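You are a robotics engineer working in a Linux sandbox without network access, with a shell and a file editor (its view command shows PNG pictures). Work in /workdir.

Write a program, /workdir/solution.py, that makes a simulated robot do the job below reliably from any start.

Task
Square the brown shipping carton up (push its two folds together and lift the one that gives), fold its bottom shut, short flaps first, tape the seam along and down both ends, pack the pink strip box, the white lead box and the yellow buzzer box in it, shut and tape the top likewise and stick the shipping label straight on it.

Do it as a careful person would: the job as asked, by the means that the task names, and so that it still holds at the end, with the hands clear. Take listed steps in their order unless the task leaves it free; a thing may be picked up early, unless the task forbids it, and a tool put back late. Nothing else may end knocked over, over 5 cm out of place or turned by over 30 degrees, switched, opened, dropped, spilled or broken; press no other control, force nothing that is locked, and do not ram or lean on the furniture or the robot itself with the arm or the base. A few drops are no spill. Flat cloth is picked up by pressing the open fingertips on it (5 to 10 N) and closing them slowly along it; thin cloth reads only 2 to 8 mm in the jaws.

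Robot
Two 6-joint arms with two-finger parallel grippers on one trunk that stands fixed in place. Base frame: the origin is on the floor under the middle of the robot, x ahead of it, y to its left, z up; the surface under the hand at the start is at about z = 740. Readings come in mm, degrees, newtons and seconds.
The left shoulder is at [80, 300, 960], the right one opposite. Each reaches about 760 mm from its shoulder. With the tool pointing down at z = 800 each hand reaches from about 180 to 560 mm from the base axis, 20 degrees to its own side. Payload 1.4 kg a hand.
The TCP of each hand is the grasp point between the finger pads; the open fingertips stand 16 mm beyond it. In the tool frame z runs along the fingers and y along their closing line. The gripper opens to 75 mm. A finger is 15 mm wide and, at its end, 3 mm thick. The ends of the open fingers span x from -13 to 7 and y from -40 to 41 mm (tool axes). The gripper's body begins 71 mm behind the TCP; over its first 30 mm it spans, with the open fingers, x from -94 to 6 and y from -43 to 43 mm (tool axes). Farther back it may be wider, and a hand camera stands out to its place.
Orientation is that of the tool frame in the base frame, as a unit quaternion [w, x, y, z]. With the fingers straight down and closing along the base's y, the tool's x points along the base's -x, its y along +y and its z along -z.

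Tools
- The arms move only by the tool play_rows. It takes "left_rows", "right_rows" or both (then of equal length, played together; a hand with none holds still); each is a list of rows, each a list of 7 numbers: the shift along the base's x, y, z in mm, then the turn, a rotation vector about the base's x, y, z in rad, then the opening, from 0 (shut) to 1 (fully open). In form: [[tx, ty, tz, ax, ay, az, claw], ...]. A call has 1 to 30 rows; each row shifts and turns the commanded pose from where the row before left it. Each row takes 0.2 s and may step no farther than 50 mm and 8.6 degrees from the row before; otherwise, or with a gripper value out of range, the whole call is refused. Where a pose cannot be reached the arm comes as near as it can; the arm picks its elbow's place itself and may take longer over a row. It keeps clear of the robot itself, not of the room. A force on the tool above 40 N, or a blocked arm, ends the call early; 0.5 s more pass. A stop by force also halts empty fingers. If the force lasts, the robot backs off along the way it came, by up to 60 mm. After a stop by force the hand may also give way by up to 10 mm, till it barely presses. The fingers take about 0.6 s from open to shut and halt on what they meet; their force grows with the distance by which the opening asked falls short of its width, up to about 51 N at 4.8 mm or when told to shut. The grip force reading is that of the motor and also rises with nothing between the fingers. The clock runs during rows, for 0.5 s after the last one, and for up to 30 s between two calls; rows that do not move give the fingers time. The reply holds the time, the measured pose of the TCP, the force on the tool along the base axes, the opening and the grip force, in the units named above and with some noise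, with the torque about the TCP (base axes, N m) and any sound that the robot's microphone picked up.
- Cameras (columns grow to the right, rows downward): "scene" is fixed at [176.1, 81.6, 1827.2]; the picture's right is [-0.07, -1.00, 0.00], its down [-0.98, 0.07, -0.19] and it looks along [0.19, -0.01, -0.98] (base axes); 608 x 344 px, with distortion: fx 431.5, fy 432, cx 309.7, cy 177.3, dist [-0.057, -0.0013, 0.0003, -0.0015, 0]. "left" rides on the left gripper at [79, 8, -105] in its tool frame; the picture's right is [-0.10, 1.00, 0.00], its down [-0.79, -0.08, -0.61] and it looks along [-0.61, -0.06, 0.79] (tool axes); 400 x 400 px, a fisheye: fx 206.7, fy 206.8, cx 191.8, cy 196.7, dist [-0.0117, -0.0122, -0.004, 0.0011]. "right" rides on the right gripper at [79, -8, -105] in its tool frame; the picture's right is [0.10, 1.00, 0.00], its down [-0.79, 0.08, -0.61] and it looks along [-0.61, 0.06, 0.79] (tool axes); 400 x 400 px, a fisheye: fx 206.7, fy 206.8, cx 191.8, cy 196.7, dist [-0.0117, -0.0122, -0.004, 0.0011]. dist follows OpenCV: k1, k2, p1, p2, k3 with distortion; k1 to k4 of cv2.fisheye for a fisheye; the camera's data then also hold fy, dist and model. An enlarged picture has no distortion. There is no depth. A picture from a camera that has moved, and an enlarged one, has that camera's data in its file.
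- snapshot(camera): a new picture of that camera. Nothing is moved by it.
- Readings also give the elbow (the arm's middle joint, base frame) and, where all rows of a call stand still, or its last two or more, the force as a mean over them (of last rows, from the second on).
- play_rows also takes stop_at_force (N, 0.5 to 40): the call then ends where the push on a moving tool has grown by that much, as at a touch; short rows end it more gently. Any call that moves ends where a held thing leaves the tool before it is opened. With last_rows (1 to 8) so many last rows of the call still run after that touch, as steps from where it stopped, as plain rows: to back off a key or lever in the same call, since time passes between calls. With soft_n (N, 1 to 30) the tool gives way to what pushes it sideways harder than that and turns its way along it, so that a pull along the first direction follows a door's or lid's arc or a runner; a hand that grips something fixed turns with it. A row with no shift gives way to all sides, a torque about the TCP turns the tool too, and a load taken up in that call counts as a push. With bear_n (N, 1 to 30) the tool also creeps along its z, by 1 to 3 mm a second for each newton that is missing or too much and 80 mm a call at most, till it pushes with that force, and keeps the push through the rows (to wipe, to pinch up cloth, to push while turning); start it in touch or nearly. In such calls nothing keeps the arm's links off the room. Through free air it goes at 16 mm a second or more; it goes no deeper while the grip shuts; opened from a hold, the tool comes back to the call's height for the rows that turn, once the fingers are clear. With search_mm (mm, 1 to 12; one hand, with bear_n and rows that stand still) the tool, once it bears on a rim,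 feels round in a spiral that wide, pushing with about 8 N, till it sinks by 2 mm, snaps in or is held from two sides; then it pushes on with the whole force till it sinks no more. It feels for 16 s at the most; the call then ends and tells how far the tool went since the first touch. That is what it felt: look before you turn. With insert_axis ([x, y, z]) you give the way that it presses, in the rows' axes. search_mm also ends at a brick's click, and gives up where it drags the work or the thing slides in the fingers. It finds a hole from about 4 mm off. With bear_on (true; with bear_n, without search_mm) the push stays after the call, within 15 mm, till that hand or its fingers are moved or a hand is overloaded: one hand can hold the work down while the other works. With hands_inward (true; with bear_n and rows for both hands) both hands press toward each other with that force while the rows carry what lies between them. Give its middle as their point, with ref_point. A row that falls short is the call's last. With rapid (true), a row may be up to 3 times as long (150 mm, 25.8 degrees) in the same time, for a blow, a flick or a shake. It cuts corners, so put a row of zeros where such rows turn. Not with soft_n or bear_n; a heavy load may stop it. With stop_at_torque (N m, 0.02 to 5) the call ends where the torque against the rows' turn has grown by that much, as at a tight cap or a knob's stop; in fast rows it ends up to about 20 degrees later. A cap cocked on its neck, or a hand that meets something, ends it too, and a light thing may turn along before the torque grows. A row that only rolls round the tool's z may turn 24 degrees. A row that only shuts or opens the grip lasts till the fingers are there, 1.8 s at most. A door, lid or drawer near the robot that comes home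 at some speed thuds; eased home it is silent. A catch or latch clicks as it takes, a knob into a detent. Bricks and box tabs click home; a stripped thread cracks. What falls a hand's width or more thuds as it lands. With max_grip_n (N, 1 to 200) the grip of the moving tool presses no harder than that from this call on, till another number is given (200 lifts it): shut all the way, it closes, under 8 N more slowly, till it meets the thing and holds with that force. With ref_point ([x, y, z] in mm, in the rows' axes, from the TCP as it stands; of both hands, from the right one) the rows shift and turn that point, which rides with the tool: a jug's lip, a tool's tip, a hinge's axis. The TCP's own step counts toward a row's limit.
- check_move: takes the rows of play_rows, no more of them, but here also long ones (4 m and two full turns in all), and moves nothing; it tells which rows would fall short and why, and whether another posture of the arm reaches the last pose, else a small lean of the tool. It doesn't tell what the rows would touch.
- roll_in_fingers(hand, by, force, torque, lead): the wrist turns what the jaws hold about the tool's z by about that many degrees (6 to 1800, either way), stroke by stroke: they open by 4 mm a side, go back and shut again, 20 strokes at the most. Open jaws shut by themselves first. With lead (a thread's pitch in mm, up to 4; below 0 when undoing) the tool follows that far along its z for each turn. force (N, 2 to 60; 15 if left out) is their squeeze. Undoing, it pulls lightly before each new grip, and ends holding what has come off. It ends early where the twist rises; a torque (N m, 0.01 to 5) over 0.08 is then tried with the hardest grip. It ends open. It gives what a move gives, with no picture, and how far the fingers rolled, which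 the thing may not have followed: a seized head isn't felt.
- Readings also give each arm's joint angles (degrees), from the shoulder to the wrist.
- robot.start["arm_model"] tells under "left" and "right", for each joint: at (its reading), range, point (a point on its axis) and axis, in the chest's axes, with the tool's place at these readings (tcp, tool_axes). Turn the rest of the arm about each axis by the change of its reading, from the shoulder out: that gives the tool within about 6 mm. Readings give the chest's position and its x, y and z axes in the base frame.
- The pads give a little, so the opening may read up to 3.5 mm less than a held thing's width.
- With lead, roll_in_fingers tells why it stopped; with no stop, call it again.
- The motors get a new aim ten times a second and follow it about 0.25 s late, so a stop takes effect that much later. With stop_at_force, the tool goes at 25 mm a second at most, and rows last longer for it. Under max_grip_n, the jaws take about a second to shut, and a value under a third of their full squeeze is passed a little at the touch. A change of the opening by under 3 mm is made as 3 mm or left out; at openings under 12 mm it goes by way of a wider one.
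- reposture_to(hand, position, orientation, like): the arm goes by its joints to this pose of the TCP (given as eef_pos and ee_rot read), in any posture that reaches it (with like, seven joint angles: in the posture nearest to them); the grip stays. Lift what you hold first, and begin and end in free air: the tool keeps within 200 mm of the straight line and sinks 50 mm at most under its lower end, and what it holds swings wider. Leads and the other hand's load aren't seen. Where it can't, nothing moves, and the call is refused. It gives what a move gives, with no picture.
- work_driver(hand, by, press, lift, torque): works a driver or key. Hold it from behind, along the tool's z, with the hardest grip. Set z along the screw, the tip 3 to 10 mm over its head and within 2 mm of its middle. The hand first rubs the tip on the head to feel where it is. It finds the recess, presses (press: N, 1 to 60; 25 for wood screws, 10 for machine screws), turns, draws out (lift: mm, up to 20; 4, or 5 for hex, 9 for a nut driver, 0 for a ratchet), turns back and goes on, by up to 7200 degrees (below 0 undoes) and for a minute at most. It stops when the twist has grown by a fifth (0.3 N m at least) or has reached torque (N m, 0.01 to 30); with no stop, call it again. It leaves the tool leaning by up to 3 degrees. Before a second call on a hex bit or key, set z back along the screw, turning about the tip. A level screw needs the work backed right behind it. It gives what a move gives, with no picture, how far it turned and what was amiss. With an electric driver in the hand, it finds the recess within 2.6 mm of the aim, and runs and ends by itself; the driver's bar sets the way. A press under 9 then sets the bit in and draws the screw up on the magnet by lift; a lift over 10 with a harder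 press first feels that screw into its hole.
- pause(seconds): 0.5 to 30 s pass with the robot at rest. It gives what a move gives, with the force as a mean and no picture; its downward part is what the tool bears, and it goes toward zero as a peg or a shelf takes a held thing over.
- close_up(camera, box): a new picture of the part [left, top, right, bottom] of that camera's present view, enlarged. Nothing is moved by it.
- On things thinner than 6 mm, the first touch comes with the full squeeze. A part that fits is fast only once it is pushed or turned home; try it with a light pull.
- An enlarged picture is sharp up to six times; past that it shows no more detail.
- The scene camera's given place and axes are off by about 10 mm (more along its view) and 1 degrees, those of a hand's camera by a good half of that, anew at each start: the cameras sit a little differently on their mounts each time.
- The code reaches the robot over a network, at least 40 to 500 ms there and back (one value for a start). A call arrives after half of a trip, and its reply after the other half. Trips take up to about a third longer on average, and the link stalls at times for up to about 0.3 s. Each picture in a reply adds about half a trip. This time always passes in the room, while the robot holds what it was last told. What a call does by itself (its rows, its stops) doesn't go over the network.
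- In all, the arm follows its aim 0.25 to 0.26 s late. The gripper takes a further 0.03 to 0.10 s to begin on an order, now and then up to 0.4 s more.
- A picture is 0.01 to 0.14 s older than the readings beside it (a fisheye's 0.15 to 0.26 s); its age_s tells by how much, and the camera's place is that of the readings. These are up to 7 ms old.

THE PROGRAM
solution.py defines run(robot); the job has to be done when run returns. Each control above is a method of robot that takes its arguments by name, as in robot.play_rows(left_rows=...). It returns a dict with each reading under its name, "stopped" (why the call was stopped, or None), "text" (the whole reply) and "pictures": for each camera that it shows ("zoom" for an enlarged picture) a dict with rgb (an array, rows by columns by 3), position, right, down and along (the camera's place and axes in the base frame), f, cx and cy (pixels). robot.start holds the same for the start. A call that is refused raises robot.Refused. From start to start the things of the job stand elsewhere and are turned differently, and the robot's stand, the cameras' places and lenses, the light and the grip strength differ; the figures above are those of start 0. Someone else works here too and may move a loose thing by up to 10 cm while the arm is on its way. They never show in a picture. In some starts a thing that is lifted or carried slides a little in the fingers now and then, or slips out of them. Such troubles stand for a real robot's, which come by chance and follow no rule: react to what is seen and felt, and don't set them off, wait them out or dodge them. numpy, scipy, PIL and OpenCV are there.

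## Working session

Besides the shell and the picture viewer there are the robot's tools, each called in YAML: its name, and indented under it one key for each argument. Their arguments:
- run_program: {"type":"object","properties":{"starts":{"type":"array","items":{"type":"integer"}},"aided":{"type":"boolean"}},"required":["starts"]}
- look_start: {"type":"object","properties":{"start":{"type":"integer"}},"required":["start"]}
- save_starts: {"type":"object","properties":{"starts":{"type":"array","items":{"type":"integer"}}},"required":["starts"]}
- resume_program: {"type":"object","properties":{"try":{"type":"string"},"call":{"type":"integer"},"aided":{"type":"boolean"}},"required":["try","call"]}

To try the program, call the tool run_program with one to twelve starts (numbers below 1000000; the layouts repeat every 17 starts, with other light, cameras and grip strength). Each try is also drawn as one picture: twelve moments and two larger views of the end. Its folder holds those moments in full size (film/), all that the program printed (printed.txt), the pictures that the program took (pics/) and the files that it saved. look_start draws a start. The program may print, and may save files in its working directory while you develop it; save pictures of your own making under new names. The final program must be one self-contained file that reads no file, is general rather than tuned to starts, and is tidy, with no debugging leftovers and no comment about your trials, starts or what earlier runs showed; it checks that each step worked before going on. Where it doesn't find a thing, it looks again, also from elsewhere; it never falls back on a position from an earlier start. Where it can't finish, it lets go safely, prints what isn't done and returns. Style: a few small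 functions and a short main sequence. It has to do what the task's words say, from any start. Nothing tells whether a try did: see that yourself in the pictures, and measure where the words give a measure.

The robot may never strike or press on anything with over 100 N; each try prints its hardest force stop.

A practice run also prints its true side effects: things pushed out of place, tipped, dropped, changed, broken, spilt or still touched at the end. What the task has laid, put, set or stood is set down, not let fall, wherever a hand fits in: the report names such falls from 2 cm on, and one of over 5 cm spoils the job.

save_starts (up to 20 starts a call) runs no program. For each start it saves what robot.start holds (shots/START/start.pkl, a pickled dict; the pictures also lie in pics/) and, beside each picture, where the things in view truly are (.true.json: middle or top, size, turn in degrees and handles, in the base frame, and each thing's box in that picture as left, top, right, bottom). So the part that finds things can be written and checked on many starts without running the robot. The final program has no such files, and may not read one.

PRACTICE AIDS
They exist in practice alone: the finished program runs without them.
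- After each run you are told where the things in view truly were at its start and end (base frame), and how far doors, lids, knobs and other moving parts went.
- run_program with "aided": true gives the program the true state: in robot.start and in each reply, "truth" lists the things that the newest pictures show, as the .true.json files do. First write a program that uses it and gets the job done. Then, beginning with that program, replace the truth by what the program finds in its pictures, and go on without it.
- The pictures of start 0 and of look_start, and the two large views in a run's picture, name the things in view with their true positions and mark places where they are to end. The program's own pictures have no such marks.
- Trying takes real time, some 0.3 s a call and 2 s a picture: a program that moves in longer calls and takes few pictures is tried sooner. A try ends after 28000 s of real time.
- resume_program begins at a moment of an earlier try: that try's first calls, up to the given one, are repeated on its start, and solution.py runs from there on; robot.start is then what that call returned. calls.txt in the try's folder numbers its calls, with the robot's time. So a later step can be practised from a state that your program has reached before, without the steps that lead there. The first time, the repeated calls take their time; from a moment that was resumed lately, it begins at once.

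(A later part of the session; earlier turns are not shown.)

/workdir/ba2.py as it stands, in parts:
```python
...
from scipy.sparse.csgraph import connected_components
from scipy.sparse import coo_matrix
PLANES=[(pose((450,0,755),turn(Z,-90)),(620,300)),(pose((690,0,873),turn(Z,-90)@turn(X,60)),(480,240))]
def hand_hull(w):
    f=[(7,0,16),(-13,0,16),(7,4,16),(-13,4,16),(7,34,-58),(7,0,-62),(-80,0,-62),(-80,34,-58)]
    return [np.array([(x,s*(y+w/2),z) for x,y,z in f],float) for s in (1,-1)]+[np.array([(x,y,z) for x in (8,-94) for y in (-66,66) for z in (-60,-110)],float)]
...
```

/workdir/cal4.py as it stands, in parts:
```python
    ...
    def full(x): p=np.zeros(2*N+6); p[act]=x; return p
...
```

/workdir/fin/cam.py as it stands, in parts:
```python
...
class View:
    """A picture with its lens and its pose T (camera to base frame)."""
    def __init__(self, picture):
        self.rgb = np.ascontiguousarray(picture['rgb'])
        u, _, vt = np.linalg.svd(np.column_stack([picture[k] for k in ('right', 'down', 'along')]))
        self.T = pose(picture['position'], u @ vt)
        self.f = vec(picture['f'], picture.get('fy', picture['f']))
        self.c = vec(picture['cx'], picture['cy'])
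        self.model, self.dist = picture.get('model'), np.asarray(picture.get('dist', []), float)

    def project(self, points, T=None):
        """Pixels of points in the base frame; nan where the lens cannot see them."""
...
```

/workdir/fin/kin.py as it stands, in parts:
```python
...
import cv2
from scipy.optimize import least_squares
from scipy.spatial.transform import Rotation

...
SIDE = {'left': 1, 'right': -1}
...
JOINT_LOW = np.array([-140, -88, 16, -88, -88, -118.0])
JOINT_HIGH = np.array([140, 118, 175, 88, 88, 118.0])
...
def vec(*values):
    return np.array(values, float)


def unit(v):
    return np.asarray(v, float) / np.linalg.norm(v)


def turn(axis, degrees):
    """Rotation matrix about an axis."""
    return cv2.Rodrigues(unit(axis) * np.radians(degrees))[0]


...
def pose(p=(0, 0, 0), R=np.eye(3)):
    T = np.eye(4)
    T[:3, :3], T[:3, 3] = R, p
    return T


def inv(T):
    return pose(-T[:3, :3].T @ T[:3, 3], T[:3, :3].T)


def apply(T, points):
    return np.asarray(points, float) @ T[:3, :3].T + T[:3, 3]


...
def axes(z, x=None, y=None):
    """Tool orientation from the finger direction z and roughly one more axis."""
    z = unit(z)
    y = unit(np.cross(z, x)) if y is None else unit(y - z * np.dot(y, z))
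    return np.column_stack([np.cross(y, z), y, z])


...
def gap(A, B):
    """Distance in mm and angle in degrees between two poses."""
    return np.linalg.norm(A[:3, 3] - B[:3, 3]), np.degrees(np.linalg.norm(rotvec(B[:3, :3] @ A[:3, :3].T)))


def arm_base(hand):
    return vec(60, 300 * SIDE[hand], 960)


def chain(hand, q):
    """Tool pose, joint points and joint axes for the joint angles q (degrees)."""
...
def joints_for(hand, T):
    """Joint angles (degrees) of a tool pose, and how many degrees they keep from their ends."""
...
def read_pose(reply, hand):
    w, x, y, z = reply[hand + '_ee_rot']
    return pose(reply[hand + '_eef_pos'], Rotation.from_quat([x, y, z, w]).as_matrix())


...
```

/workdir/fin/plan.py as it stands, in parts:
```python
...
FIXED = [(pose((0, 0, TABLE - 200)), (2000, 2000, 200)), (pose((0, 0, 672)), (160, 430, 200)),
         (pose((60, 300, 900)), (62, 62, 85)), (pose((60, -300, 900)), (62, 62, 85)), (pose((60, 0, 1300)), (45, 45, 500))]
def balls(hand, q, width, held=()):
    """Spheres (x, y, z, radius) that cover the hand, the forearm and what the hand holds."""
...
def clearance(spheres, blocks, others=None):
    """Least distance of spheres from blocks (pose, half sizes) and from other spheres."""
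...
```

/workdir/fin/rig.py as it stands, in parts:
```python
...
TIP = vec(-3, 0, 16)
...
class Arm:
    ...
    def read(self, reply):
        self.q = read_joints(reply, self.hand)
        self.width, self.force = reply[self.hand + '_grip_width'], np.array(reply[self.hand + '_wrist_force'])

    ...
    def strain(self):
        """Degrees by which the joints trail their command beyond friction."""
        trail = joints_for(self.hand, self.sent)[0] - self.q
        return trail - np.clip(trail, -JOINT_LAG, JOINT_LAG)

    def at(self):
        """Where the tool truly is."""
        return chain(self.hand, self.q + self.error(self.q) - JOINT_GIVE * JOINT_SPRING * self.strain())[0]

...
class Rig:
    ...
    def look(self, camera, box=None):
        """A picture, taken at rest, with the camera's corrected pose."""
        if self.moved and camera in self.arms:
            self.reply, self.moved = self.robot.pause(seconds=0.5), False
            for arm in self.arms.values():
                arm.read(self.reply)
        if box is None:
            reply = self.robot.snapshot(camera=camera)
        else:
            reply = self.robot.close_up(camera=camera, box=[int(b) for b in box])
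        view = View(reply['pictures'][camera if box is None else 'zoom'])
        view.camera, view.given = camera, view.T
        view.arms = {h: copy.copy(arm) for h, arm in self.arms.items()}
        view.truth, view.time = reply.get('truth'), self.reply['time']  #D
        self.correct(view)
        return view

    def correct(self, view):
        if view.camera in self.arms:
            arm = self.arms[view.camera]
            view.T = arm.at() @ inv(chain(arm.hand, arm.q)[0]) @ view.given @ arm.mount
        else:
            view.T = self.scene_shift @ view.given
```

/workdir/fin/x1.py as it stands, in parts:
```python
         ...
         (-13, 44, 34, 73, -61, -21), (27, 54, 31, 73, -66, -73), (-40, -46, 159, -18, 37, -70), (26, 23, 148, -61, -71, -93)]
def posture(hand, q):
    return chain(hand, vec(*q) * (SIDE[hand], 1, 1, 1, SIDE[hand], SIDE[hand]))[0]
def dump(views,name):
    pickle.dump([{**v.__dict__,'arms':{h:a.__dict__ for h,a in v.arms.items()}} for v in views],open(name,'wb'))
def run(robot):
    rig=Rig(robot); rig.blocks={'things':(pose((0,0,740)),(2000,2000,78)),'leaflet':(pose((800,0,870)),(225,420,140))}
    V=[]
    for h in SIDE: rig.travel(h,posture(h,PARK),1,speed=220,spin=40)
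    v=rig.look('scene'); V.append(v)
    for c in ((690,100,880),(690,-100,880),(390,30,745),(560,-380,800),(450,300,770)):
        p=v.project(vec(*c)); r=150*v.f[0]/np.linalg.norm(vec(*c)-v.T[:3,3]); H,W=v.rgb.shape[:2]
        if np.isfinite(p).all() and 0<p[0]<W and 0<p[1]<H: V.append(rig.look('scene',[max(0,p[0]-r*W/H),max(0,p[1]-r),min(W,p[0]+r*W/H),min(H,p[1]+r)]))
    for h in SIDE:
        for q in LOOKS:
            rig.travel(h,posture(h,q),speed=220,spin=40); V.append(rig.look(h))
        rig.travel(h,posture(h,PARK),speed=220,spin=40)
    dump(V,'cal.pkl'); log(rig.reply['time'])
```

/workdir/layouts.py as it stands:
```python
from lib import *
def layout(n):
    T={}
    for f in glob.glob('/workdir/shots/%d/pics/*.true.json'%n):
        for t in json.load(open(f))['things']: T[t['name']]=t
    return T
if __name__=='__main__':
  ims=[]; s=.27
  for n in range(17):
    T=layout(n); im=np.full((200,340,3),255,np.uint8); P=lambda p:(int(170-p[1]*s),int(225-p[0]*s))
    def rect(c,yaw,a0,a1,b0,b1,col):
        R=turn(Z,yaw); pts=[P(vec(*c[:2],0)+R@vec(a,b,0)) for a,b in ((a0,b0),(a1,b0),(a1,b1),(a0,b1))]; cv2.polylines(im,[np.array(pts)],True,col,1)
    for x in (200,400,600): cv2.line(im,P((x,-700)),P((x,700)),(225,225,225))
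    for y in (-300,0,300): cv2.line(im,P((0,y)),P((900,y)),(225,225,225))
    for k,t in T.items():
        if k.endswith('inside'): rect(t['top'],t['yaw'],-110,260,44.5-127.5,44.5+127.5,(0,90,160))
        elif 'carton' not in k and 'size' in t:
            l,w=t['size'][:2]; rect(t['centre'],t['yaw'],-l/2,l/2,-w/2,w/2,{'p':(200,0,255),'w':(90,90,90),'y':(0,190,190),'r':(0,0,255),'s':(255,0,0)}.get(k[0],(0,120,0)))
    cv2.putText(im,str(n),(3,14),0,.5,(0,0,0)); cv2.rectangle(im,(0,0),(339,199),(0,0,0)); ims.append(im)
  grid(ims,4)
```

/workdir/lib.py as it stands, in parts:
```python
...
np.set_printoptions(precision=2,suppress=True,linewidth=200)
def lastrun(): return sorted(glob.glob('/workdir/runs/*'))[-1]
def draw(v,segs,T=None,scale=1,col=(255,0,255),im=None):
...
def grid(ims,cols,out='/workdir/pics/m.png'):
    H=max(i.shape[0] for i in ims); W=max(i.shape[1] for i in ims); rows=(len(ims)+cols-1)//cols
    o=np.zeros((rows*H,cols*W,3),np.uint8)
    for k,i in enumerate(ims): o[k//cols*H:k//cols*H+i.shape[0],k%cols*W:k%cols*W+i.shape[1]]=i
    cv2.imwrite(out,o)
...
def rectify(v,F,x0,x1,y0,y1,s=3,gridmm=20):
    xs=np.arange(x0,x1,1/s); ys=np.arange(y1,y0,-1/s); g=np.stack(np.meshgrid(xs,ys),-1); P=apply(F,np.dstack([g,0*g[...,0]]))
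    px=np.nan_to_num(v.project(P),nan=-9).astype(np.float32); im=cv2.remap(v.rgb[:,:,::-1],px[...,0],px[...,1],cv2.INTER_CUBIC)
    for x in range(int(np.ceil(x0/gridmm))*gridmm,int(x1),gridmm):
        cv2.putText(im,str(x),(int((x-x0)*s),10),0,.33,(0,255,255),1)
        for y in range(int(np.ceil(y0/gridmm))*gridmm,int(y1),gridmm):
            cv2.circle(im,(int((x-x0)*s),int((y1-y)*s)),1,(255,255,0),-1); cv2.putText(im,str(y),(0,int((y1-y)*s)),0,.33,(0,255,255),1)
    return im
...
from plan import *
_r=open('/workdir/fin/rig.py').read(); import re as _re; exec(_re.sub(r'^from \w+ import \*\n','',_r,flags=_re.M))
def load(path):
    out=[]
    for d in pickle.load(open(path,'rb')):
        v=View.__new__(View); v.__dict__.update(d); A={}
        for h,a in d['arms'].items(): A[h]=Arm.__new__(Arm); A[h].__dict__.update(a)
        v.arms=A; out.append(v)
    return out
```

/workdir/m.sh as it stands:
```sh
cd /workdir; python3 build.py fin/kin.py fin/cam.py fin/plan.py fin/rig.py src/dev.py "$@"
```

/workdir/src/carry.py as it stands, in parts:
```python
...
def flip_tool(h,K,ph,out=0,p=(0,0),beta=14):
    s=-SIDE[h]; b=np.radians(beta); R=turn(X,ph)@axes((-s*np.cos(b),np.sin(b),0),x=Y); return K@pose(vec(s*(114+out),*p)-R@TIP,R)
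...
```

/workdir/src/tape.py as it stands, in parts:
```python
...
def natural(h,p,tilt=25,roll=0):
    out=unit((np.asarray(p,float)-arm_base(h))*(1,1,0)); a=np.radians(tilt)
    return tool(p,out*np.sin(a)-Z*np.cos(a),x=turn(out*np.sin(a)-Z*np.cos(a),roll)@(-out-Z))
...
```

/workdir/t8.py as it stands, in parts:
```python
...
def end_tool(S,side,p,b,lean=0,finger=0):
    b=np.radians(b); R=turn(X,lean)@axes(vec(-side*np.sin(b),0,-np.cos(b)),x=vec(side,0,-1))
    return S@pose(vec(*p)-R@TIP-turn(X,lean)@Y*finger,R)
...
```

View /workdir/runs/097_start5/film.png

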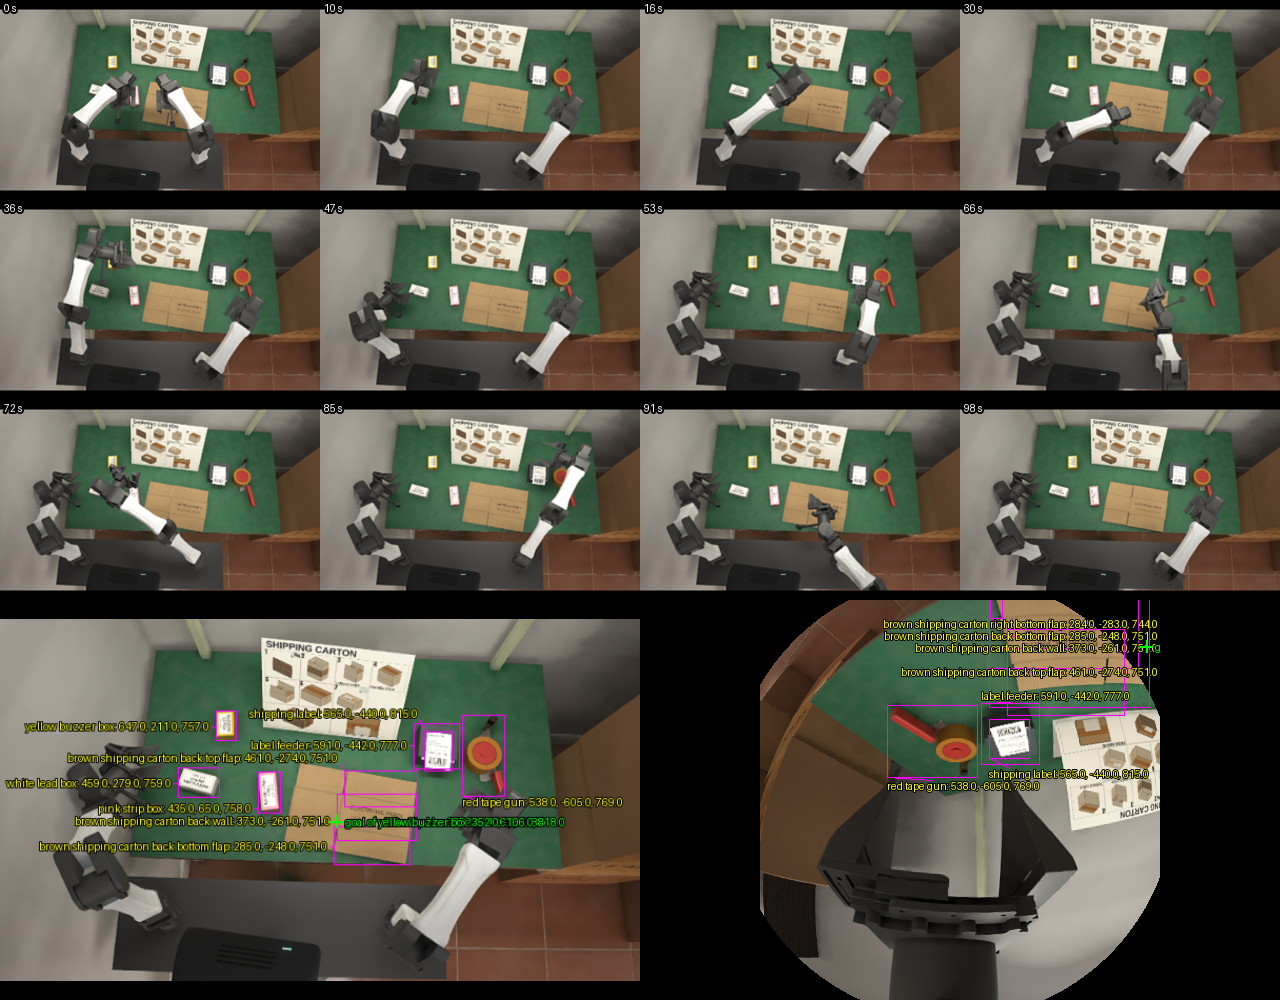

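```bash
cd /workdir; python3 - <<'E'
from lib import *
from layouts import layout
ims=[]
for n in range(17):
    s=pickle.load(open('shots/%d/start.pkl'%n,'rb')); v=View(s['pictures']['scene'])
    F=pose((0,0,740),turn(Z,-90)); im=rectify(v,F,-1000,1100,0,1100,0.2,10000)
    T=layout(n); P=lambda p:(int((-p[1]+1000)*.2),int((1100-p[0])*.2))
    for y in (-600,-300,0,300,600): cv2.line(im,P((0,y)),P((1100,y)),(255,255,0))
    for x in (200,400,600,800): cv2.line(im,P((x,1000)),P((x,-1100)),(255,255,0))
    l=T.get('leaflet',{}); cv2.putText(im,'%d %s %s'%(n,l.get('centre',[])[:2],l.get('yaw')),(3,212),0,.5,(0,255,255),1); ims.append(im)
grid(ims,4)
E
```

```text
(no output)
```

View /workdir/pics/m.png

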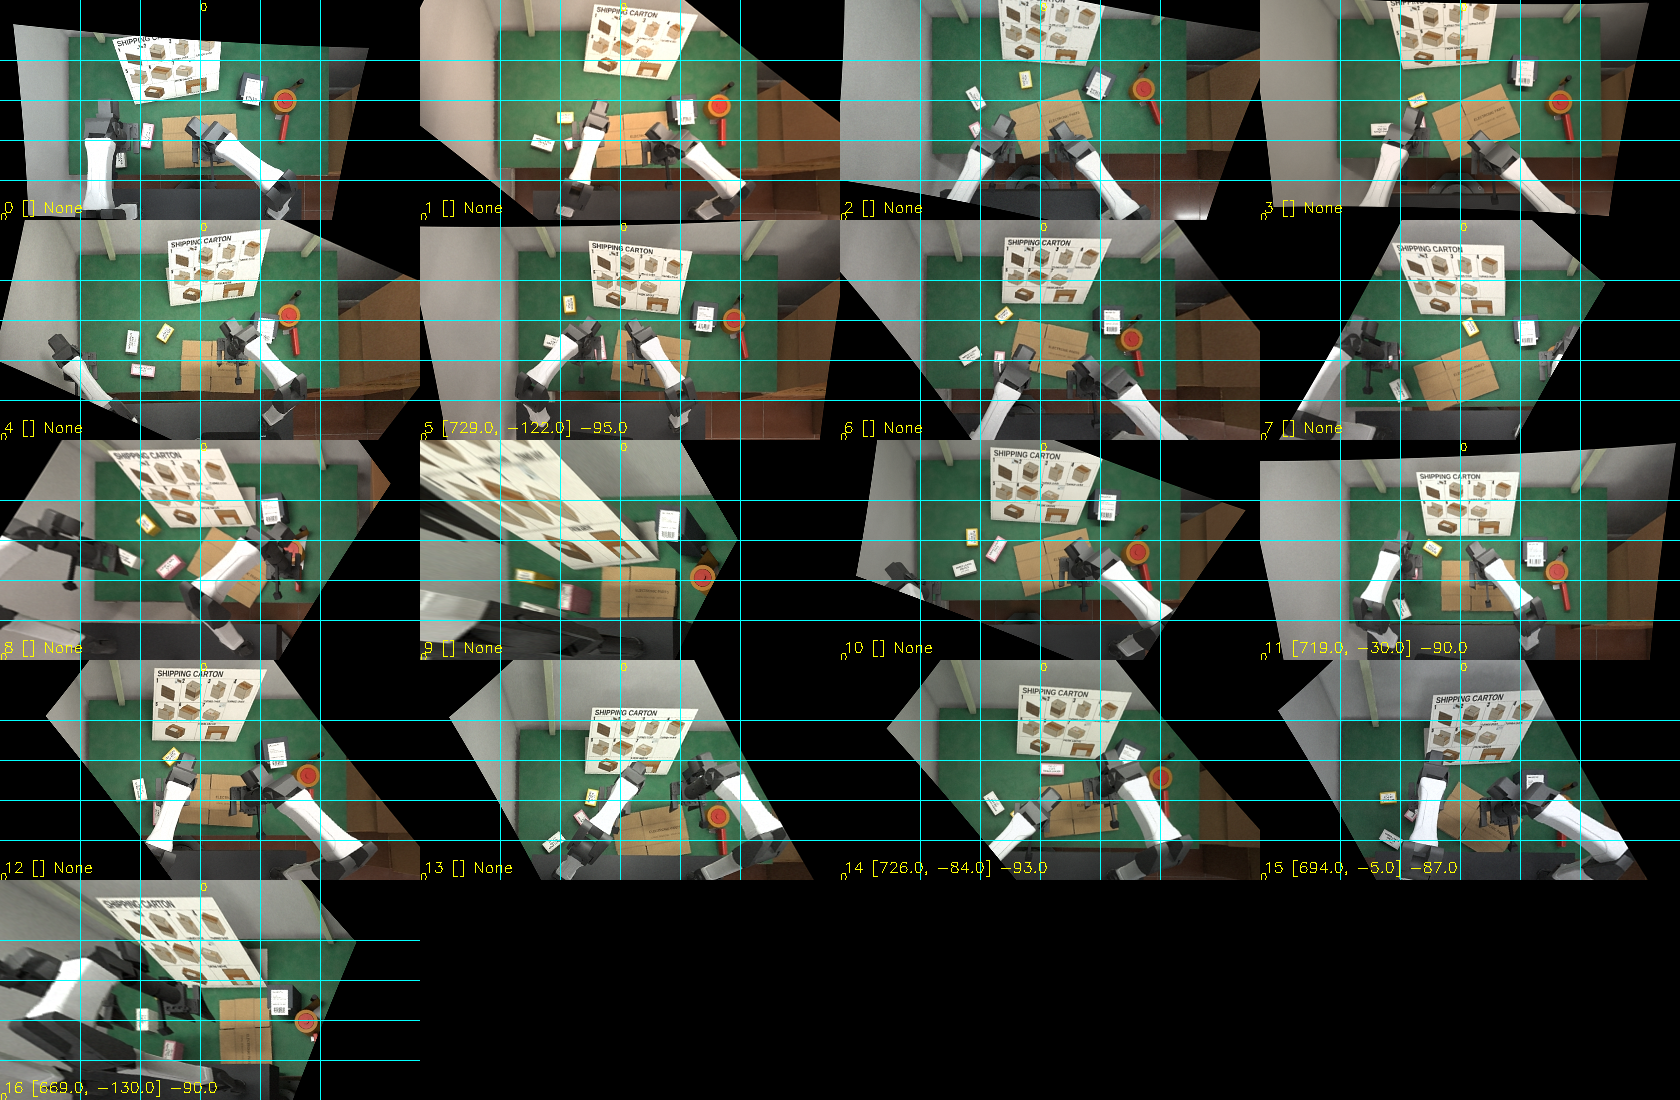

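```bash
cd /workdir; cat > fin/mask.py <<'E'
from rig import *

FINGER_HULL = np.array([(7, 0, 16), (-13, 0, 16), (7, 4, 16), (-13, 4, 16), (7, 34, -58), (7, 0, -62), (-80, 0, -62), (-80, 34, -58)])
CUBE = np.array([(x, y, z) for x in (-1, 1) for y in (-1, 1) for z in (-1, 1)], float)


def arm_hulls(arm):
    """Corner points of convex pieces that cover an arm."""
    T = arm.at()
    points = chain(arm.hand, joints_for(arm.hand, T)[0])[1]
    hand = [(FINGER_HULL + (0, arm.width / 2, 0)) * (1, s, 1) for s in (1, -1)]
    hand += [CUBE * (51, 66, 25) + (-43, 0, -85), CUBE * (36, 36, 48) + (-44, 0, -155)]
    stalk = [CUBE * (50, 9, 9) + (30, 0, -120), CUBE * 16 + (79, 8 * SIDE[arm.hand], -105)]
    links = [np.vstack([a + 30 * CUBE, b + 30 * CUBE]) for a, b in zip(points[1:4], points[2:5])]
    return [apply(T, p) for p in hand], [apply(T, p) for p in stalk] + links


def paint(view, mask, corners, value=1):
    """Fill the picture of a convex body."""
    px = view.project(np.vstack([a + (corners - a) * s for a in corners for s in (0, 0.25, 0.5)]))
    px = px[np.isfinite(px).all(1)].clip(-3000, 3000)
    if len(px) > 2:
        cv2.fillConvexPoly(mask, cv2.convexHull(px.round().astype(np.int32)), value)
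    return mask


def open_part(view):
    """The part of a picture that the robot's own arms leave free."""
    mask = np.zeros(view.rgb.shape[:2], np.uint8)
    for hand, arm in view.arms.items():
        near, far = arm_hulls(arm)
        for corners in near + ([] if hand == view.camera else far):
            paint(view, mask, corners)
    if view.model == 'fisheye':
        rows, columns = np.indices(mask.shape)
        mask[(np.hypot(columns - view.c[0], rows - view.c[1]) > view.f[0]) | (rows > 330)] = 1
    return 1 - cv2.dilate(mask, np.ones((5, 5), np.uint8))


def resample(view, image, points, outside=0):
    """The values of a picture-sized array at a grid of points in space."""
    px = np.nan_to_num(view.project(points), nan=-9).clip(-9, 9999).astype(np.float32)
    return cv2.remap(image, px[..., 0], px[..., 1], cv2.INTER_LINEAR, borderValue=outside)


def lattice(F, half, step):
    """A grid of points in the x-y plane of the frame F; columns follow x and rows y."""
    xs, ys = (np.arange(-h, h + step / 2, step) for h in half)
    return F[:3, 3] + xs[None, :, None] * F[:3, 0] + ys[:, None, None] * F[:3, 1]
E
cat > fin/cal.py <<'E'
from mask import *

PLANES = [(pose((480, 0, 755), turn(Z, -90)), (660, 330)), (pose((740, 0, 873), turn(Z, -90) @ turn(X, 60)), (520, 280))]
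LIKELY_ERROR = np.r_[np.tile([3] * 6 + [4] * 3 + [0.6] * 3, 2), [10] * 3, [1] * 3]


def features(view, F, half, step=1.5):
    """Places and descriptors of printed marks, taken from the picture as laid on a plane."""
    grid = lattice(F, half, step)
    towards = view.T[:3, 3] - grid
    detail = towards @ F[:3, 2] / (towards ** 2).sum(2) * view.f[0]
    usable = cv2.erode(resample(view, open_part(view), grid) * (detail > 0.15).astype(np.uint8), np.ones((11, 11), np.uint8), borderValue=0)
    grey = resample(view, cv2.cvtColor(view.rgb, cv2.COLOR_RGB2GRAY), grid)
    sift = cv2.SIFT_create(contrastThreshold=0.02, edgeThreshold=6)
    found = {(round(k.pt[0]), round(k.pt[1]), round(k.size)): k for k in sift.detect(grey, usable) if k.size < 12}
    marks = [cv2.KeyPoint(*k.pt, k.size, 0, k.response, k.octave) for k in found.values()]
    if len(marks) < 3:
        return np.zeros((0, 3)), np.zeros((0, 128), np.float32)
    marks, looks = sift.compute(grey, marks)
    places = (np.array([k.pt for k in marks]) - 0.25) * step - half
    return apply(F, np.c_[places, np.zeros(len(places))]), looks


def match_marks(views):
    """For every mark its view and its direction from that camera, and the pairs of marks that look alike."""
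    owner, sight, pairs = [], [], []
    for F, half in PLANES:
        seen = []
        for k, view in enumerate(views):
            places, looks = features(view, F, half)
            for first, others, their in seen if len(places) else ():
                unlike = (looks ** 2).sum(1)[:, None] + (their ** 2).sum(1) - 2 * looks @ their.T
                unlike += 1e6 * (cdist(places, others) > 200)
                best, two = unlike.argmin(1), np.partition(unlike, 1, axis=1)
                good = (two[:, 0] < 0.45 * two[:, 1]) & (two[:, 0] < 200 ** 2) & (unlike.argmin(0)[best] == np.arange(len(best)))
                pairs.append(np.c_[len(owner) + np.flatnonzero(good), first + best[good]])
            if len(places):
                seen.append((len(owner), places, looks))
                owner += [k] * len(places)
                sight.append(units(apply(inv(view.T), places)))
    return np.array(owner), np.vstack(sight), np.vstack(pairs)


def set_errors(rig, views, errors):
    """Give the arms and cameras these errors; returns the poses of the views."""
    for hand, own in zip(SIDE, (errors[:12], errors[12:24])):
        for arm in [rig.arms[hand]] + [view.arms[hand] for view in views]:
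            arm.offset, arm.mount = own[:6], nudge(own[6:])
    place = pose(rig.robot.start['pictures']['scene']['position'])
    rig.scene_shift = place @ nudge(errors[24:]) @ inv(place)
    for view in views:
        rig.correct(view)
    return np.array([view.T for view in views])


def refine(misses, x, likely, scale, rounds=2):
    """Robust least squares; likely holds the usual sizes of the unknowns."""
    for _ in range(rounds):
        now = misses(x)
        slope = np.column_stack([(misses(x + 1e-3 * e) - now) / 1e-3 for e in np.eye(len(x))])
        weighted = slope.T * (0.2 / (scale ** 2 + now ** 2))
        x = x - np.linalg.solve(weighted @ slope + np.diag(likely ** -2.0), weighted @ now + x / likely ** 2)
    return x


def meet(origins, rays, group, weight):
    """The points where groups of rays meet, and each ray's miss in pixels and its length."""
    across = (np.eye(3) - rays[:, :, None] * rays[:, None]) * weight[:, None, None]
    add = coo_matrix((np.ones(len(group)), (group, np.arange(len(group))))).tocsr()
    points = np.linalg.solve((add @ across.reshape(-1, 9)).reshape(-1, 3, 3) + 1e-12 * np.eye(3), (add @ (across @ origins[..., None])[..., 0])[..., None])[..., 0]
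    reach = points[group] - origins
    return points, 207 * (units(reach) - rays), np.linalg.norm(reach, axis=1)


def calibrate(rig, views):
    """Find the errors of the joints and cameras from marks seen in several views; returns the marks' places."""
    owner, sight, pairs = match_marks(views)
    scene = np.array([view.camera == 'scene' for view in views])[owner]
    pairs = pairs[~scene[pairs].all(1)]

    def rays(errors, *marks):
        T = set_errors(rig, views, errors)
        return [(T[owner[k], :3, 3], (T[owner[k], :3, :3] @ sight[k, :, None])[..., 0]) for k in marks]

    def pair_misses(errors, pairs):
        (p, a), (q, b) = rays(errors, *pairs.T)
        m, n = np.cross(units(q - p), a), np.cross(units(q - p), b)
        return 207 * (m * b).sum(1) / np.sqrt((m * m).sum(1) + (n * n).sum(1) + 1e-4)
    errors = np.zeros(len(LIKELY_ERROR))
    for scale in (8, 3, 1):
        errors = refine(lambda e: pair_misses(e, pairs[::1 + len(pairs) // 6000]), errors, LIKELY_ERROR, scale)
    for limit in (2.0, 1.2):
        links = pairs[np.abs(pair_misses(errors, pairs)) < limit]
        group = connected_components(coo_matrix((np.ones(len(links)), links.T), shape=(len(owner),) * 2), directed=False)[1]
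        marks, weight, keep = np.arange(len(owner)), np.full(len(owner), 1e-5), np.ones(len(owner), bool)
        for most in (30, 8, 4, 2 * limit, 2 * limit):
            keep &= np.bincount(group, keep)[group] >= 3
            marks, weight, group = marks[keep], weight[keep], np.unique(group[keep], return_inverse=True)[1]
            for _ in range(2):
                points, miss, length = meet(*rays(errors, marks)[0], group, weight)
                miss = np.linalg.norm(miss, axis=1)
                weight = np.minimum(length, 500) ** -2 / (1 + (3 * miss / most) ** 2)
            keep = (miss < most) & (length < np.where(scene[marks], 2500, 900))
        errors = refine(lambda e: meet(*rays(e, marks)[0], group, weight)[1].ravel(), errors, LIKELY_ERROR, 0.6)
    points, miss, _ = meet(*rays(errors, marks)[0], group, weight)
    log('cal', len(owner), len(pairs), len(marks), 'scene', scene[marks].sum(), 'rms %.2f' % np.sqrt((miss ** 2).sum(1).mean()), np.bincount(owner[marks]))  #D
    log(np.array2string(errors, precision=2))  #D
    return points[np.bincount(group) >= 4]
E
python3 - <<'E'
k=open('/workdir/fin/kin.py').read()
k=k.replace("from scipy.optimize import least_squares\n","from scipy.sparse import coo_matrix\nfrom scipy.sparse.csgraph import connected_components\nfrom scipy.spatial.distance import cdist\n")
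k=k.replace('''def turn(axis''','''def units(rows):
    return rows / np.maximum(np.linalg.norm(rows, axis=-1, keepdims=True), 1e-9)


def turn(axis''')
k=k.replace('''def inv(T):''','''def nudge(x):
    """Pose from a shift in mm and a rotation vector in degrees."""
    return pose(x[:3], cv2.Rodrigues(np.radians(x[3:6]))[0])


def inv(T):''')
open('/workdir/fin/kin.py','w').write(k)
E
cat > L.py <<'E'
import sys,pickle,glob,json,os,time,re,types
def log(*a): print(*a)
for _f in os.environ.get('MODS','kin cam plan rig mask cal see things carton').split():
    if os.path.exists('/workdir/fin/%s.py'%_f): exec(compile(re.sub(r'^from (kin|cam|plan|rig|mask|cal|see|things|carton) import \*$','',open('/workdir/fin/%s.py'%_f).read(),flags=re.M),'/workdir/fin/%s.py'%_f,'exec'))
np.set_printoptions(precision=2,suppress=True,linewidth=200)
_l=open('/workdir/lib.py').read(); exec(_l[_l.index('def lastrun'):_l.index('HP=')]); exec(_l[_l.index('def load'):])
def layout(n):
    T={}
    for f in glob.glob('/workdir/shots/%d/pics/*.true.json'%(n%17)):
        for t in json.load(open(f))['things']: T[t['name']]=t
    return T
def things(V): return {t['name']:t for v in V for t in v.truth or []}
def fake_rig(V):
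    r=Rig.__new__(Rig); r.arms={h:copy.copy(a) for h,a in V[0].arms.items()}; r.scene_shift=np.eye(4); r.blocks={}
    r.robot=types.SimpleNamespace(start={'pictures':{'scene':{'position':next(v for v in V if v.camera=='scene').given[:3,3]}}}); return r
E
cat > c1.py <<'E'
from L import *
for d in sys.argv[1:]:
    V=load(d+'/cal.pkl'); T=things(V); rig=fake_rig(V); t0=time.time()
    V=[v for v in V if v.camera=='scene' or np.abs(v.arms[v.camera].strain()).max()<1.5]
    P=calibrate(rig,V); t=T['brown shipping carton inside']; R=turn(Z,t['yaw']); C=apply(inv(pose(vec(*t['top'][:2],740)+44.5*R[:,1],R)),P)
    on=(C[:,0]>50)&(C[:,0]<250)&(np.abs(C[:,1])<45)&(np.abs(C[:,2])<30); s='text %s %s %d'%(np.percentile(C[on],5,0).round(0),np.percentile(C[on],95,0).round(0),on.sum()) if on.any() else ''
    for k,t in T.items():
        if 'box' in k or k=='shipping label':
            c=vec(*t['centre'])+(0,0,t['size'][2]/2); m=np.linalg.norm(P-c,axis=1)<45
            if m.any(): s+=' | %s %s %d'%(k[:4],np.median(P[m]-c,0).round(0),m.sum())
    print(d,len(V),'%.0fs'%(time.time()-t0),s); pickle.dump(([v.T for v in V],P,{h:(a.offset,a.mount) for h,a in rig.arms.items()},rig.scene_shift),open(d+'/fit.pkl','wb'))
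E
python3 c1.py runs/097_*
```

```text
cal 5049 7387 1442 scene 259 rms 1.01 [142  26  36  29   5  21  47  60 125 109 110   1   1  56   2  14  22  98  47  40 143  65  80   6  28   4   7  68  50]
[  2.16  -0.78  -0.97  -0.72  -2.58   0.43 -14.76   2.39  -6.11  -0.34   2.16  -0.73  -0.92  -0.28  -1.92   0.37   1.7    0.07   4.42  -0.53   0.51  -0.08   0.47  -1.85   7.5   -3.79  -7.81   0.17
  -1.08   0.07]
runs/097_start1 29 12s text [83. -7. 26.] [162.  25.  28.] 5 | pink [12.  1. 23.] 12 | yell [23. 21. 15.] 3 | ship [-26.   1.  19.] 1
cal 7543 9917 1242 scene 270 rms 1.03 [119  56  70  15   3   7   8  11 170   1  21  95   4  14  59  11  50  86  51 126  21 120   0   8  28  26   1   6  55]
[-1.25 -0.7  -3.01  1.19  2.71 -0.38  9.93 -7.79  1.84  0.51 -2.37  1.86 -2.48 -3.77  2.16 -2.14  3.6  -1.06 12.26 -1.74  2.21 -0.8  -1.3  -0.22 11.25 12.73  2.95 -0.42 -0.87 -0.1 ]
runs/097_start16 29 12s  | pink [ 32. -15.  16.] 2 | whit [ 9.  6. -3.] 4 | yell [4. 6. 1.] 2
cal 7701 8710 2094 scene 393 rms 1.01 [226  48  66  23  11  19   8  41 178  45  76  64   9  50  31  73 105  66 222  46 182 143  29  38  94  68  10 123]
[-0.01 -0.42  0.55 -2.02  1.56  0.76 -1.04 -2.3  -0.98 -0.54  1.82 -2.23  1.69  0.04 -0.83  1.25 -2.27  1.36 -8.83 -1.85 -3.35 -0.42  2.07 -2.46 -6.79 -8.43  1.19 -0.63  0.53 -0.61]
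runs/097_start5 28 11s text [ 86. -14.  -8.] [131.  13.  -3.] 6 | pink [ -1.  14. -10.] 18 | whit [ 1.  6. -1.] 10 | yell [19. -6. -5.] 5
cal 9178 8436 1043 scene 240 rms 1.00 [ 84  70  52  15   3  16   0   1  58 104 119  30   0  10  15  71 114  65  36  28  33  71   0   0   9   2  37]
[ 0.22 -1.58 -0.34 -1.5  -0.27 -0.19  6.1   0.26  1.22 -0.55 -2.04  4.98  0.06  0.65 -0.42  0.3  -1.83  1.3   2.62  6.83 -8.88 -0.21  0.78 -0.37 -3.08 -2.92  1.31  0.26  0.23  0.04]
runs/097_start8 27 12s  | pink [14.  9.  5.] 3 | yell [-23. -15.  19.] 3
```

```bash
cd /workdir; cat > c2.py <<'E'
from L import *
V=load(sys.argv[1]+'/cal.pkl'); rig=fake_rig(V)
owner,sight,pairs=match_marks(V); print(np.bincount(owner))
ims=[]
for k,v in enumerate(V):
    if v.camera=='scene' and k: continue
    im=v.rgb[:,:,::-1].copy(); im[open_part(v)==0,2]=np.minimum(im[open_part(v)==0,2],190)+60; used=np.zeros(len(owner),bool); used[pairs.ravel()]=True
    for p in v.project(sight[(owner==k)&used],np.eye(4)): cv2.circle(im,tuple(p.round().astype(int)),2,(255,0,255),-1)
    ims.append(cv2.resize(im,(300,300)))
grid(ims[:24],6)
E
python3 c2.py runs/097_start1
```

```text
[500  80 137  76  60  68 214 273 354 199 185 247 104 224 141 271 182 215 152 223 255  97  98 160  77 137  67 131 128 154]
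```

View /workdir/pics/m.png

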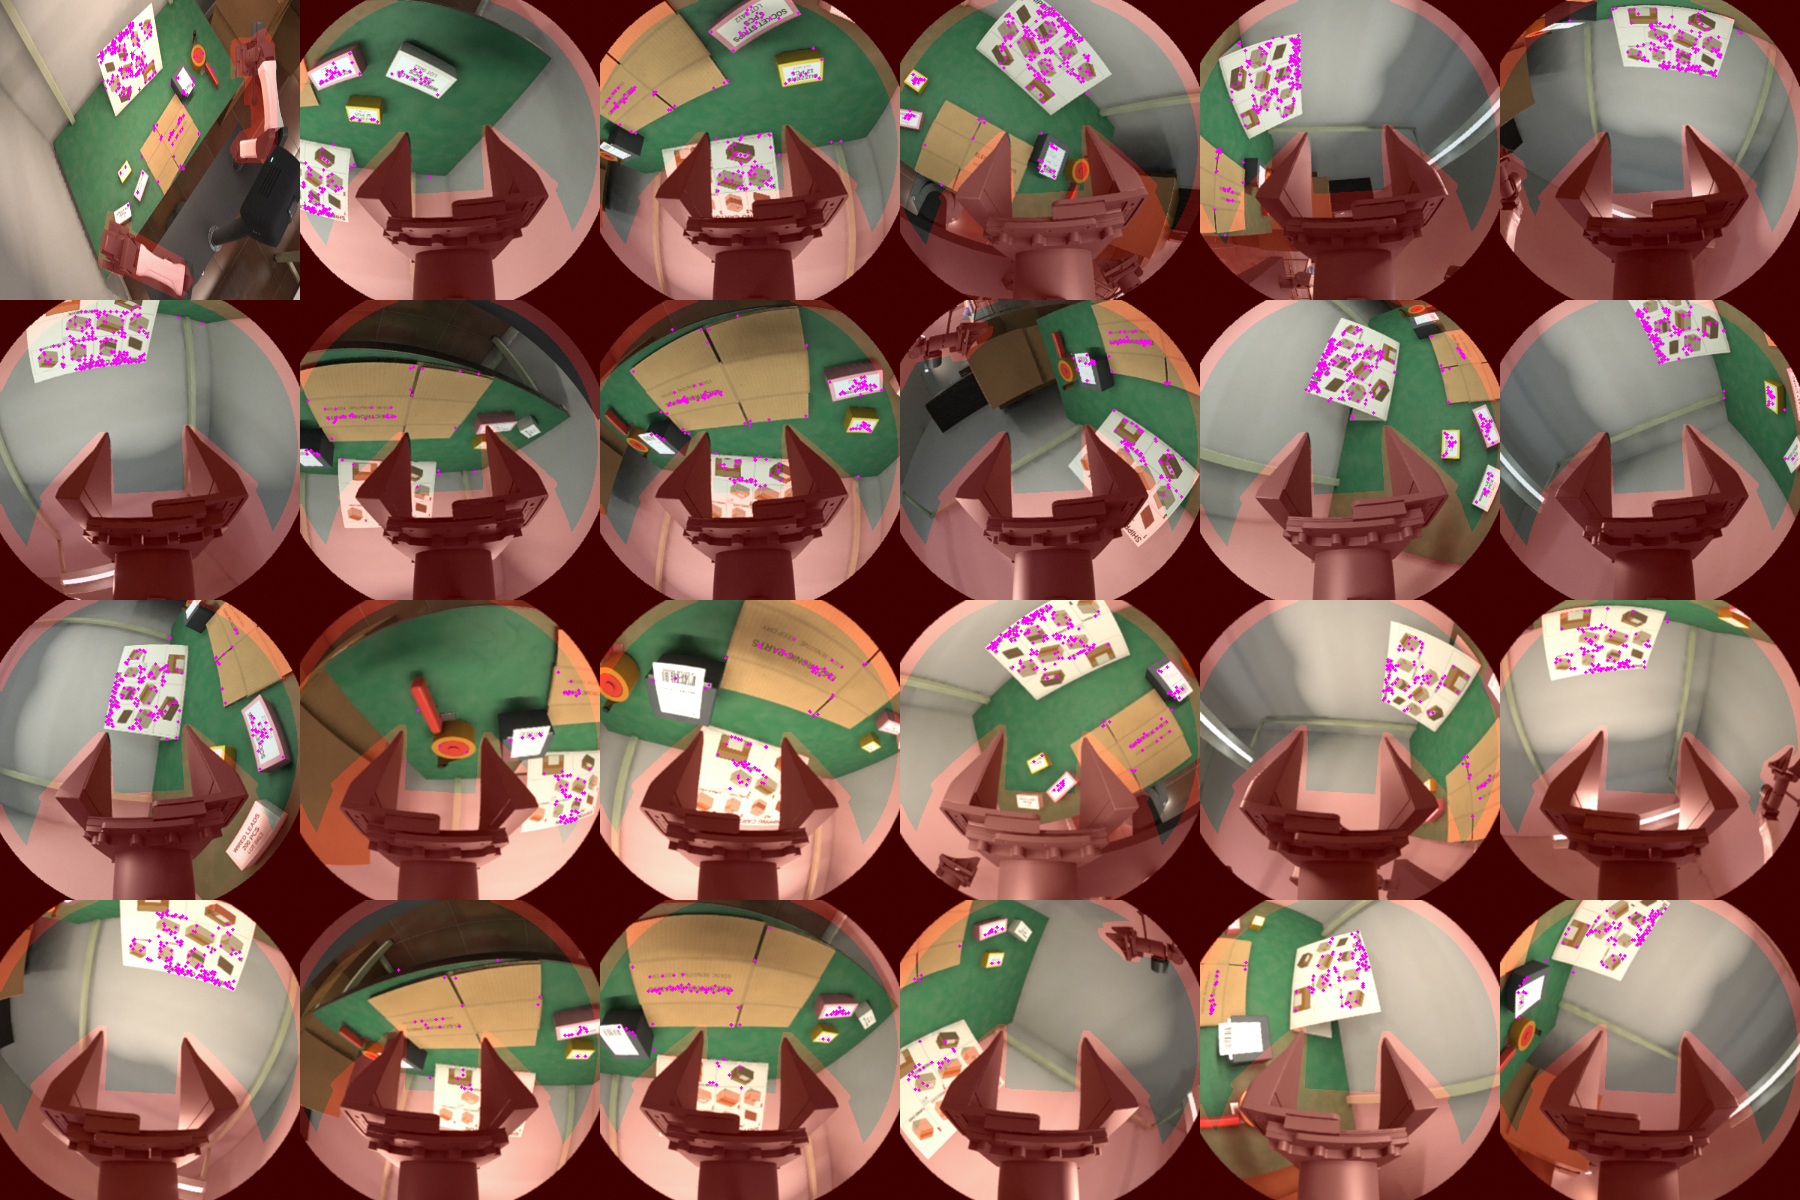

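```bash
cd /workdir; python3 - <<'E'
r=open('fin/rig.py').read()
r=r.replace("""        if view.camera in self.arms:
            arm = self.arms[view.camera]
            view.T""","""        if view.camera in view.arms:
            arm = view.arms[view.camera]
            view.T""")
open('fin/rig.py','w').write(r)
E
python3 c1.py runs/097_*
```

```text
cal 5049 7387 2436 scene 302 rms 0.52 [167  29  45  31   7  23  91  83 174 136 121 130  34  91  79 166 102 132  53  59 167  79  84  20  63  33  73  79  85]
[ -1.39  -0.69   0.56  -2.31   2.68  -2.91  -2.85   4.57  -5.87   0.27  -0.15  -0.02   0.19  -0.61   0.82  -1.78  -1.41  -1.09   2.18  -1.08  -0.38   0.07   0.15  -0.1   14.41   4.77 -14.41  -0.06
  -0.38  -0.4 ]
runs/097_start1 29 13s text [ 76. -18.   7.] [215.  20.   8.] 33 | pink [ 7. -1. -5.] 19 | yell [12. -9. -6.] 10 | ship [-30.   5.  -4.] 4
cal 7543 9917 3182 scene 336 rms 0.64 [148  60  80  24   6  18  43  30 260  54 149 170  35  46  99 105 135 118  93 221 178 172 185  65  71  80 149 220 168]
[ 2.71  0.47 -0.5   3.6  -0.38  2.9   0.47 -0.73 -3.28  0.78  0.25  0.34  3.21 -0.49  0.   -4.01 -0.58  0.41  4.21 -0.46 -2.16  0.09  0.47 -0.02 23.84 -0.18  3.04 -0.01 -0.13  1.3 ]
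runs/097_start16 29 16s  | pink [19. 17. -1.] 6 | whit [-14.  18.  -2.] 24 | yell [-10.  22.  -4.] 11
cal 7701 8710 3102 scene 413 rms 0.52 [237  49  70  24  14  19  29  46 186  49  78 142  24  59  31  84 123 100 269 215 210 202  56  62 109 199 236 180]
[-0.86 -0.23  0.14 -0.66 -0.69 -2.7   4.23  1.73  2.24  0.3   0.36 -0.13 -0.93  0.16 -0.35  1.95  0.31 -2.77  1.78  2.02 -2.59 -0.25 -0.4  -0.71  4.76 -8.   -2.65 -1.23  1.1  -0.73]
runs/097_start5 28 13s text [ 99. -17.  10.] [160.   7.  13.] 7 | pink [-5. -3. -3.] 21 | whit [-4. -7. -4.] 15 | yell [ 12. -25.  -9.] 5
cal 9178 8436 2925 scene 331 rms 0.62 [108  96  70  20   5  32  63  71 223 151 186 168  21  49 114 142 168 118  70 254 193 188 175  14  28   3 195]
[ -2.6   -0.63   0.04  -0.34   2.56   6.07   4.02  -0.2    3.57  -0.21   0.1    0.2   -0.61  -0.66   0.7    3.61  -1.93   1.43   5.72   4.37  -2.35  -0.18   0.32  -0.07 -15.74   3.09 -12.2    0.12
   1.04  -0.97]
runs/097_start8 27 11s text [132. -26.   9.] [215.   6.  15.] 4 | pink [-10.   3.  -5.] 15 | whit [-5.  8. -1.] 2 | yell [ 6.  7. -4.] 4
```

```bash
cd /workdir; cat > des.py <<'E'
from L import *
rng=np.random.default_rng(0)
def tool(p,z,x=None,y=None,point=TIP):
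    R=axes(z,x=x,y=y); return pose(np.asarray(p,float)-R@point,R)
for f in 'fold2 tape carry'.split(): exec(open('/workdir/src/%s.py'%f).read())
SAFE=FIXED+[(pose((0,0,740)),(2000,2000,78)),(pose((510,0,740),turn(Y,30))@pose((200,0,150)),(200,420,170)),(pose((0,990,1000)),(2000,500,1000))]
s0=pickle.load(open('shots/0/start.pkl','rb')); M={h:inv(read_pose(s0,h))@View(s0['pictures'][h]).T for h in SIDE}
def mirror(q): return q*(-1,1,1,1,-1,-1)
def sees(C,p,n,far):
    d=apply(inv(C),p); r=np.linalg.norm(d); a=np.degrees(np.arctan2(d[1],d[2])); b=np.degrees(np.arccos(d[2]/r))
    return b<48 and a<8 and 150<r<far and unit(C[:3,3]-p)@n>.5
LN=vec(-.87,0,.5)
def ok(q):
    T=chain('left',q)[0]; C=T@M['left']
    if np.linalg.norm(T[:3,3]-arm_base('left'))<230: return False
    a=sum(sees(C,vec(x,y,z),LN,600) for y in (-120,0,120) for x,z in ((720,820),(780,920))); b=sum(sees(C,vec(x,y,745),Z,450) for x in (340,480) for y in (-160,0,160))
    if a+b<6 or b<2: return False
    s=balls('left',q,75); return clearance(s,SAFE)>22 and s[:,1].min()>-130
cand=[]
while len(cand)<1200:
    q=rng.uniform(JOINT_LOW+10,JOINT_HIGH-10); q[0]=rng.uniform(-80,25); q[1]=rng.uniform(-35,70)
    if ok(q): cand.append(q)
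cand=np.array(cand); print(cand.min(0),cand.max(0))
def J(h,q):
    T,P,A=chain(h,q); C=T@M[h]; c=C[:3,3]; k=np.pi/180; Jm=np.zeros((6,30)); o=0 if h=='left' else 12
    Jm[:3,o:o+6]=np.cross(A,c-P).T*k; Jm[3:,o:o+6]=A.T; Jm[:3,o+6:o+9]=C[:3,:3]; Jm[3:,o+9:o+12]=C[:3,:3]
    Jm[:3,24:27]=np.eye(3); Jm[:3,27:]=np.cross(np.eye(3),c-vec(500,0,800)).T*k; Jm[3:,27:]=np.eye(3)
    W=np.diag([1/1.2]*3+[1/.2]*3); return (W@Jm).T@(W@Jm)
H=np.array([J('left',q)+J('right',mirror(q)) for q in cand]); P0=np.diag(np.r_[np.tile([3]*6+[3]*3+[.6]*3,2),[1e3]*6]**-2.)
fix=[joints_for('left',natural('left',p,t,r))[0].round() for p,t,r in (((340,360,900),15,20),((460,200,910),25,0),((350,60,900),15,-30))]
for q in fix: P0=P0+J('left',q)+J('right',mirror(q))
S=SF((400,-30),90,918); work=[end_tool(S,-1,(-80,0,20),34),end_tool(S,-1,(-80,77,50),69),natural('left',(400,300,760),0),natural('left',(600,200,760),30),natural('left',(380,100,760),0),flip_tool('left',SF((420,0),90,866),-33)]
G=np.zeros((30,30))
for T in work:
    q=joints_for('left',T)[0]; T,P,A=chain('left',q); Jw=np.zeros((3,30)); Jw[:,:6]=np.cross(A,apply(T,TIP)-P).T*np.pi/180; G+=Jw.T@Jw/len(work)
n=10; pick=list(rng.choice(len(cand),n))
for it in range(4):
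    for i in range(n):
        B=P0+H[pick[:i]+pick[i+1:]].sum(0); sc=np.einsum('nij,ji->n',np.linalg.inv(B+H),G); sc[pick[:i]+pick[i+1:]]=1e9; pick[i]=int(sc.argmin())
print(n,np.sqrt(sc.min()))
park=vec(12,-18,105,65,0,0); Q=np.vstack([park,fix,cand[pick].round()]); n=len(Q); print(chain('left',park)[0][:3,3])
D=np.zeros((n,n))
for i in range(n):
    for j in range(i):
        way=np.linspace(Q[i],Q[j],16); P=[chain('left',q)[0] for q in way]; c=min(clearance(balls('left',q,75),SAFE) for q in way)
        D[i,j]=D[j,i]=sum(max(gap(a,b)/vec(240,41)) for a,b in zip(P,P[1:]))+(2+(20-c)/20)*(c<20)
best=(1e9,None)
for t in range(40):
    o=[0]+list(rng.permutation(n-1)+1); Ln=lambda o:sum(D[a,b] for a,b in zip(o,o[1:]+o[:1])); imp=True
    while imp:
        imp=False
        for i in range(1,n):
            for j in range(i+1,n):
                p=o[:i]+o[i:j+1][::-1]+o[j+1:]
                if Ln(p)<Ln(o)-1e-9: o,imp=p,True
    if Ln(o)<best[0]: best=(Ln(o),o)
o=best[1]; print(best[0]); print([tuple(r) for r in Q[o].astype(int).tolist()]); print([round(clearance(balls('left',q,75),SAFE)) for q in Q[o]]); print([round(balls('left',q,75)[:,1].min()) for q in Q[o]])
E
time python3 des.py
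```

```text
[ -77.13  -34.9    30.73  -76.08  -77.63 -107.99] [ 23.1   57.94 164.73  77.7   75.74 107.76]
10 1.174385642215543
[ 308.36  352.79 1051.03]
24.77501039494251
[(12, -18, 105, 65, 0, 0), (15, 12, 163, -62, -64, -85), (-61, 25, 145, -74, 38, -85), (-25, 58, 31, 69, -22, -107), (-64, 22, 72, 76, 36, -89), (-36, 17, 99, 49, -1, -27), (-14, 16, 100, 39, 0, 0), (-61, 54, 58, 75, 41, -16), (-28, 43, 38, 76, 8, 88), (-58, 26, 69, 77, 10, 103), (-64, -2, 160, -52, 44, 72), (5, 15, 158, -73, -58, 92), (21, -15, 135, 29, -60, 107), (9, -1, 120, 46, 1, 17)]
[59, 38, 45, 40, 32, 78, 91, 20, 76, 59, 34, 55, 43, 55]
[287, 196, -102, -52, -99, 15, 143, -126, 31, -97, 35, 206, 281, 292]
real	0m40.350s
user	0m40.227s
sys	0m0.180s
```

```bash
cd /workdir; python3 - <<'E'
t=open('fin/x1.py').read()
t='''PARK = (12, -18, 105, 65, 0, 0)
LOOKS = [(15, 12, 163, -62, -64, -85), (-61, 25, 145, -74, 38, -85), (-25, 58, 31, 69, -22, -107), (-64, 22, 72, 76, 36, -89),
         (-36, 17, 99, 49, -1, -27), (-14, 16, 100, 39, 0, 0), (-61, 54, 58, 75, 41, -16), (-28, 43, 38, 76, 8, 88),
         (-58, 26, 69, 77, 10, 103), (-64, -2, 160, -52, 44, 72), (5, 15, 158, -73, -58, 92), (21, -15, 135, 29, -60, 107),
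         (9, -1, 120, 46, 1, 17)]
'''+t[t.index('def posture'):]
t=t.replace("'leaflet':(pose((800,0,870)),(225,420,140))","'leaflet':(pose((510,0,740),turn(Y,30))@pose((200,0,150)),(200,420,170)),'wall':(pose((0,990,1000)),(2000,500,1000))")
t=t.replace("((690,100,880),(690,-100,880),","((740,100,880),(740,-100,880),")
open('fin/x1.py','w').write(t)
E
./m.sh fin/x1.py
```

```text
(no output)
```

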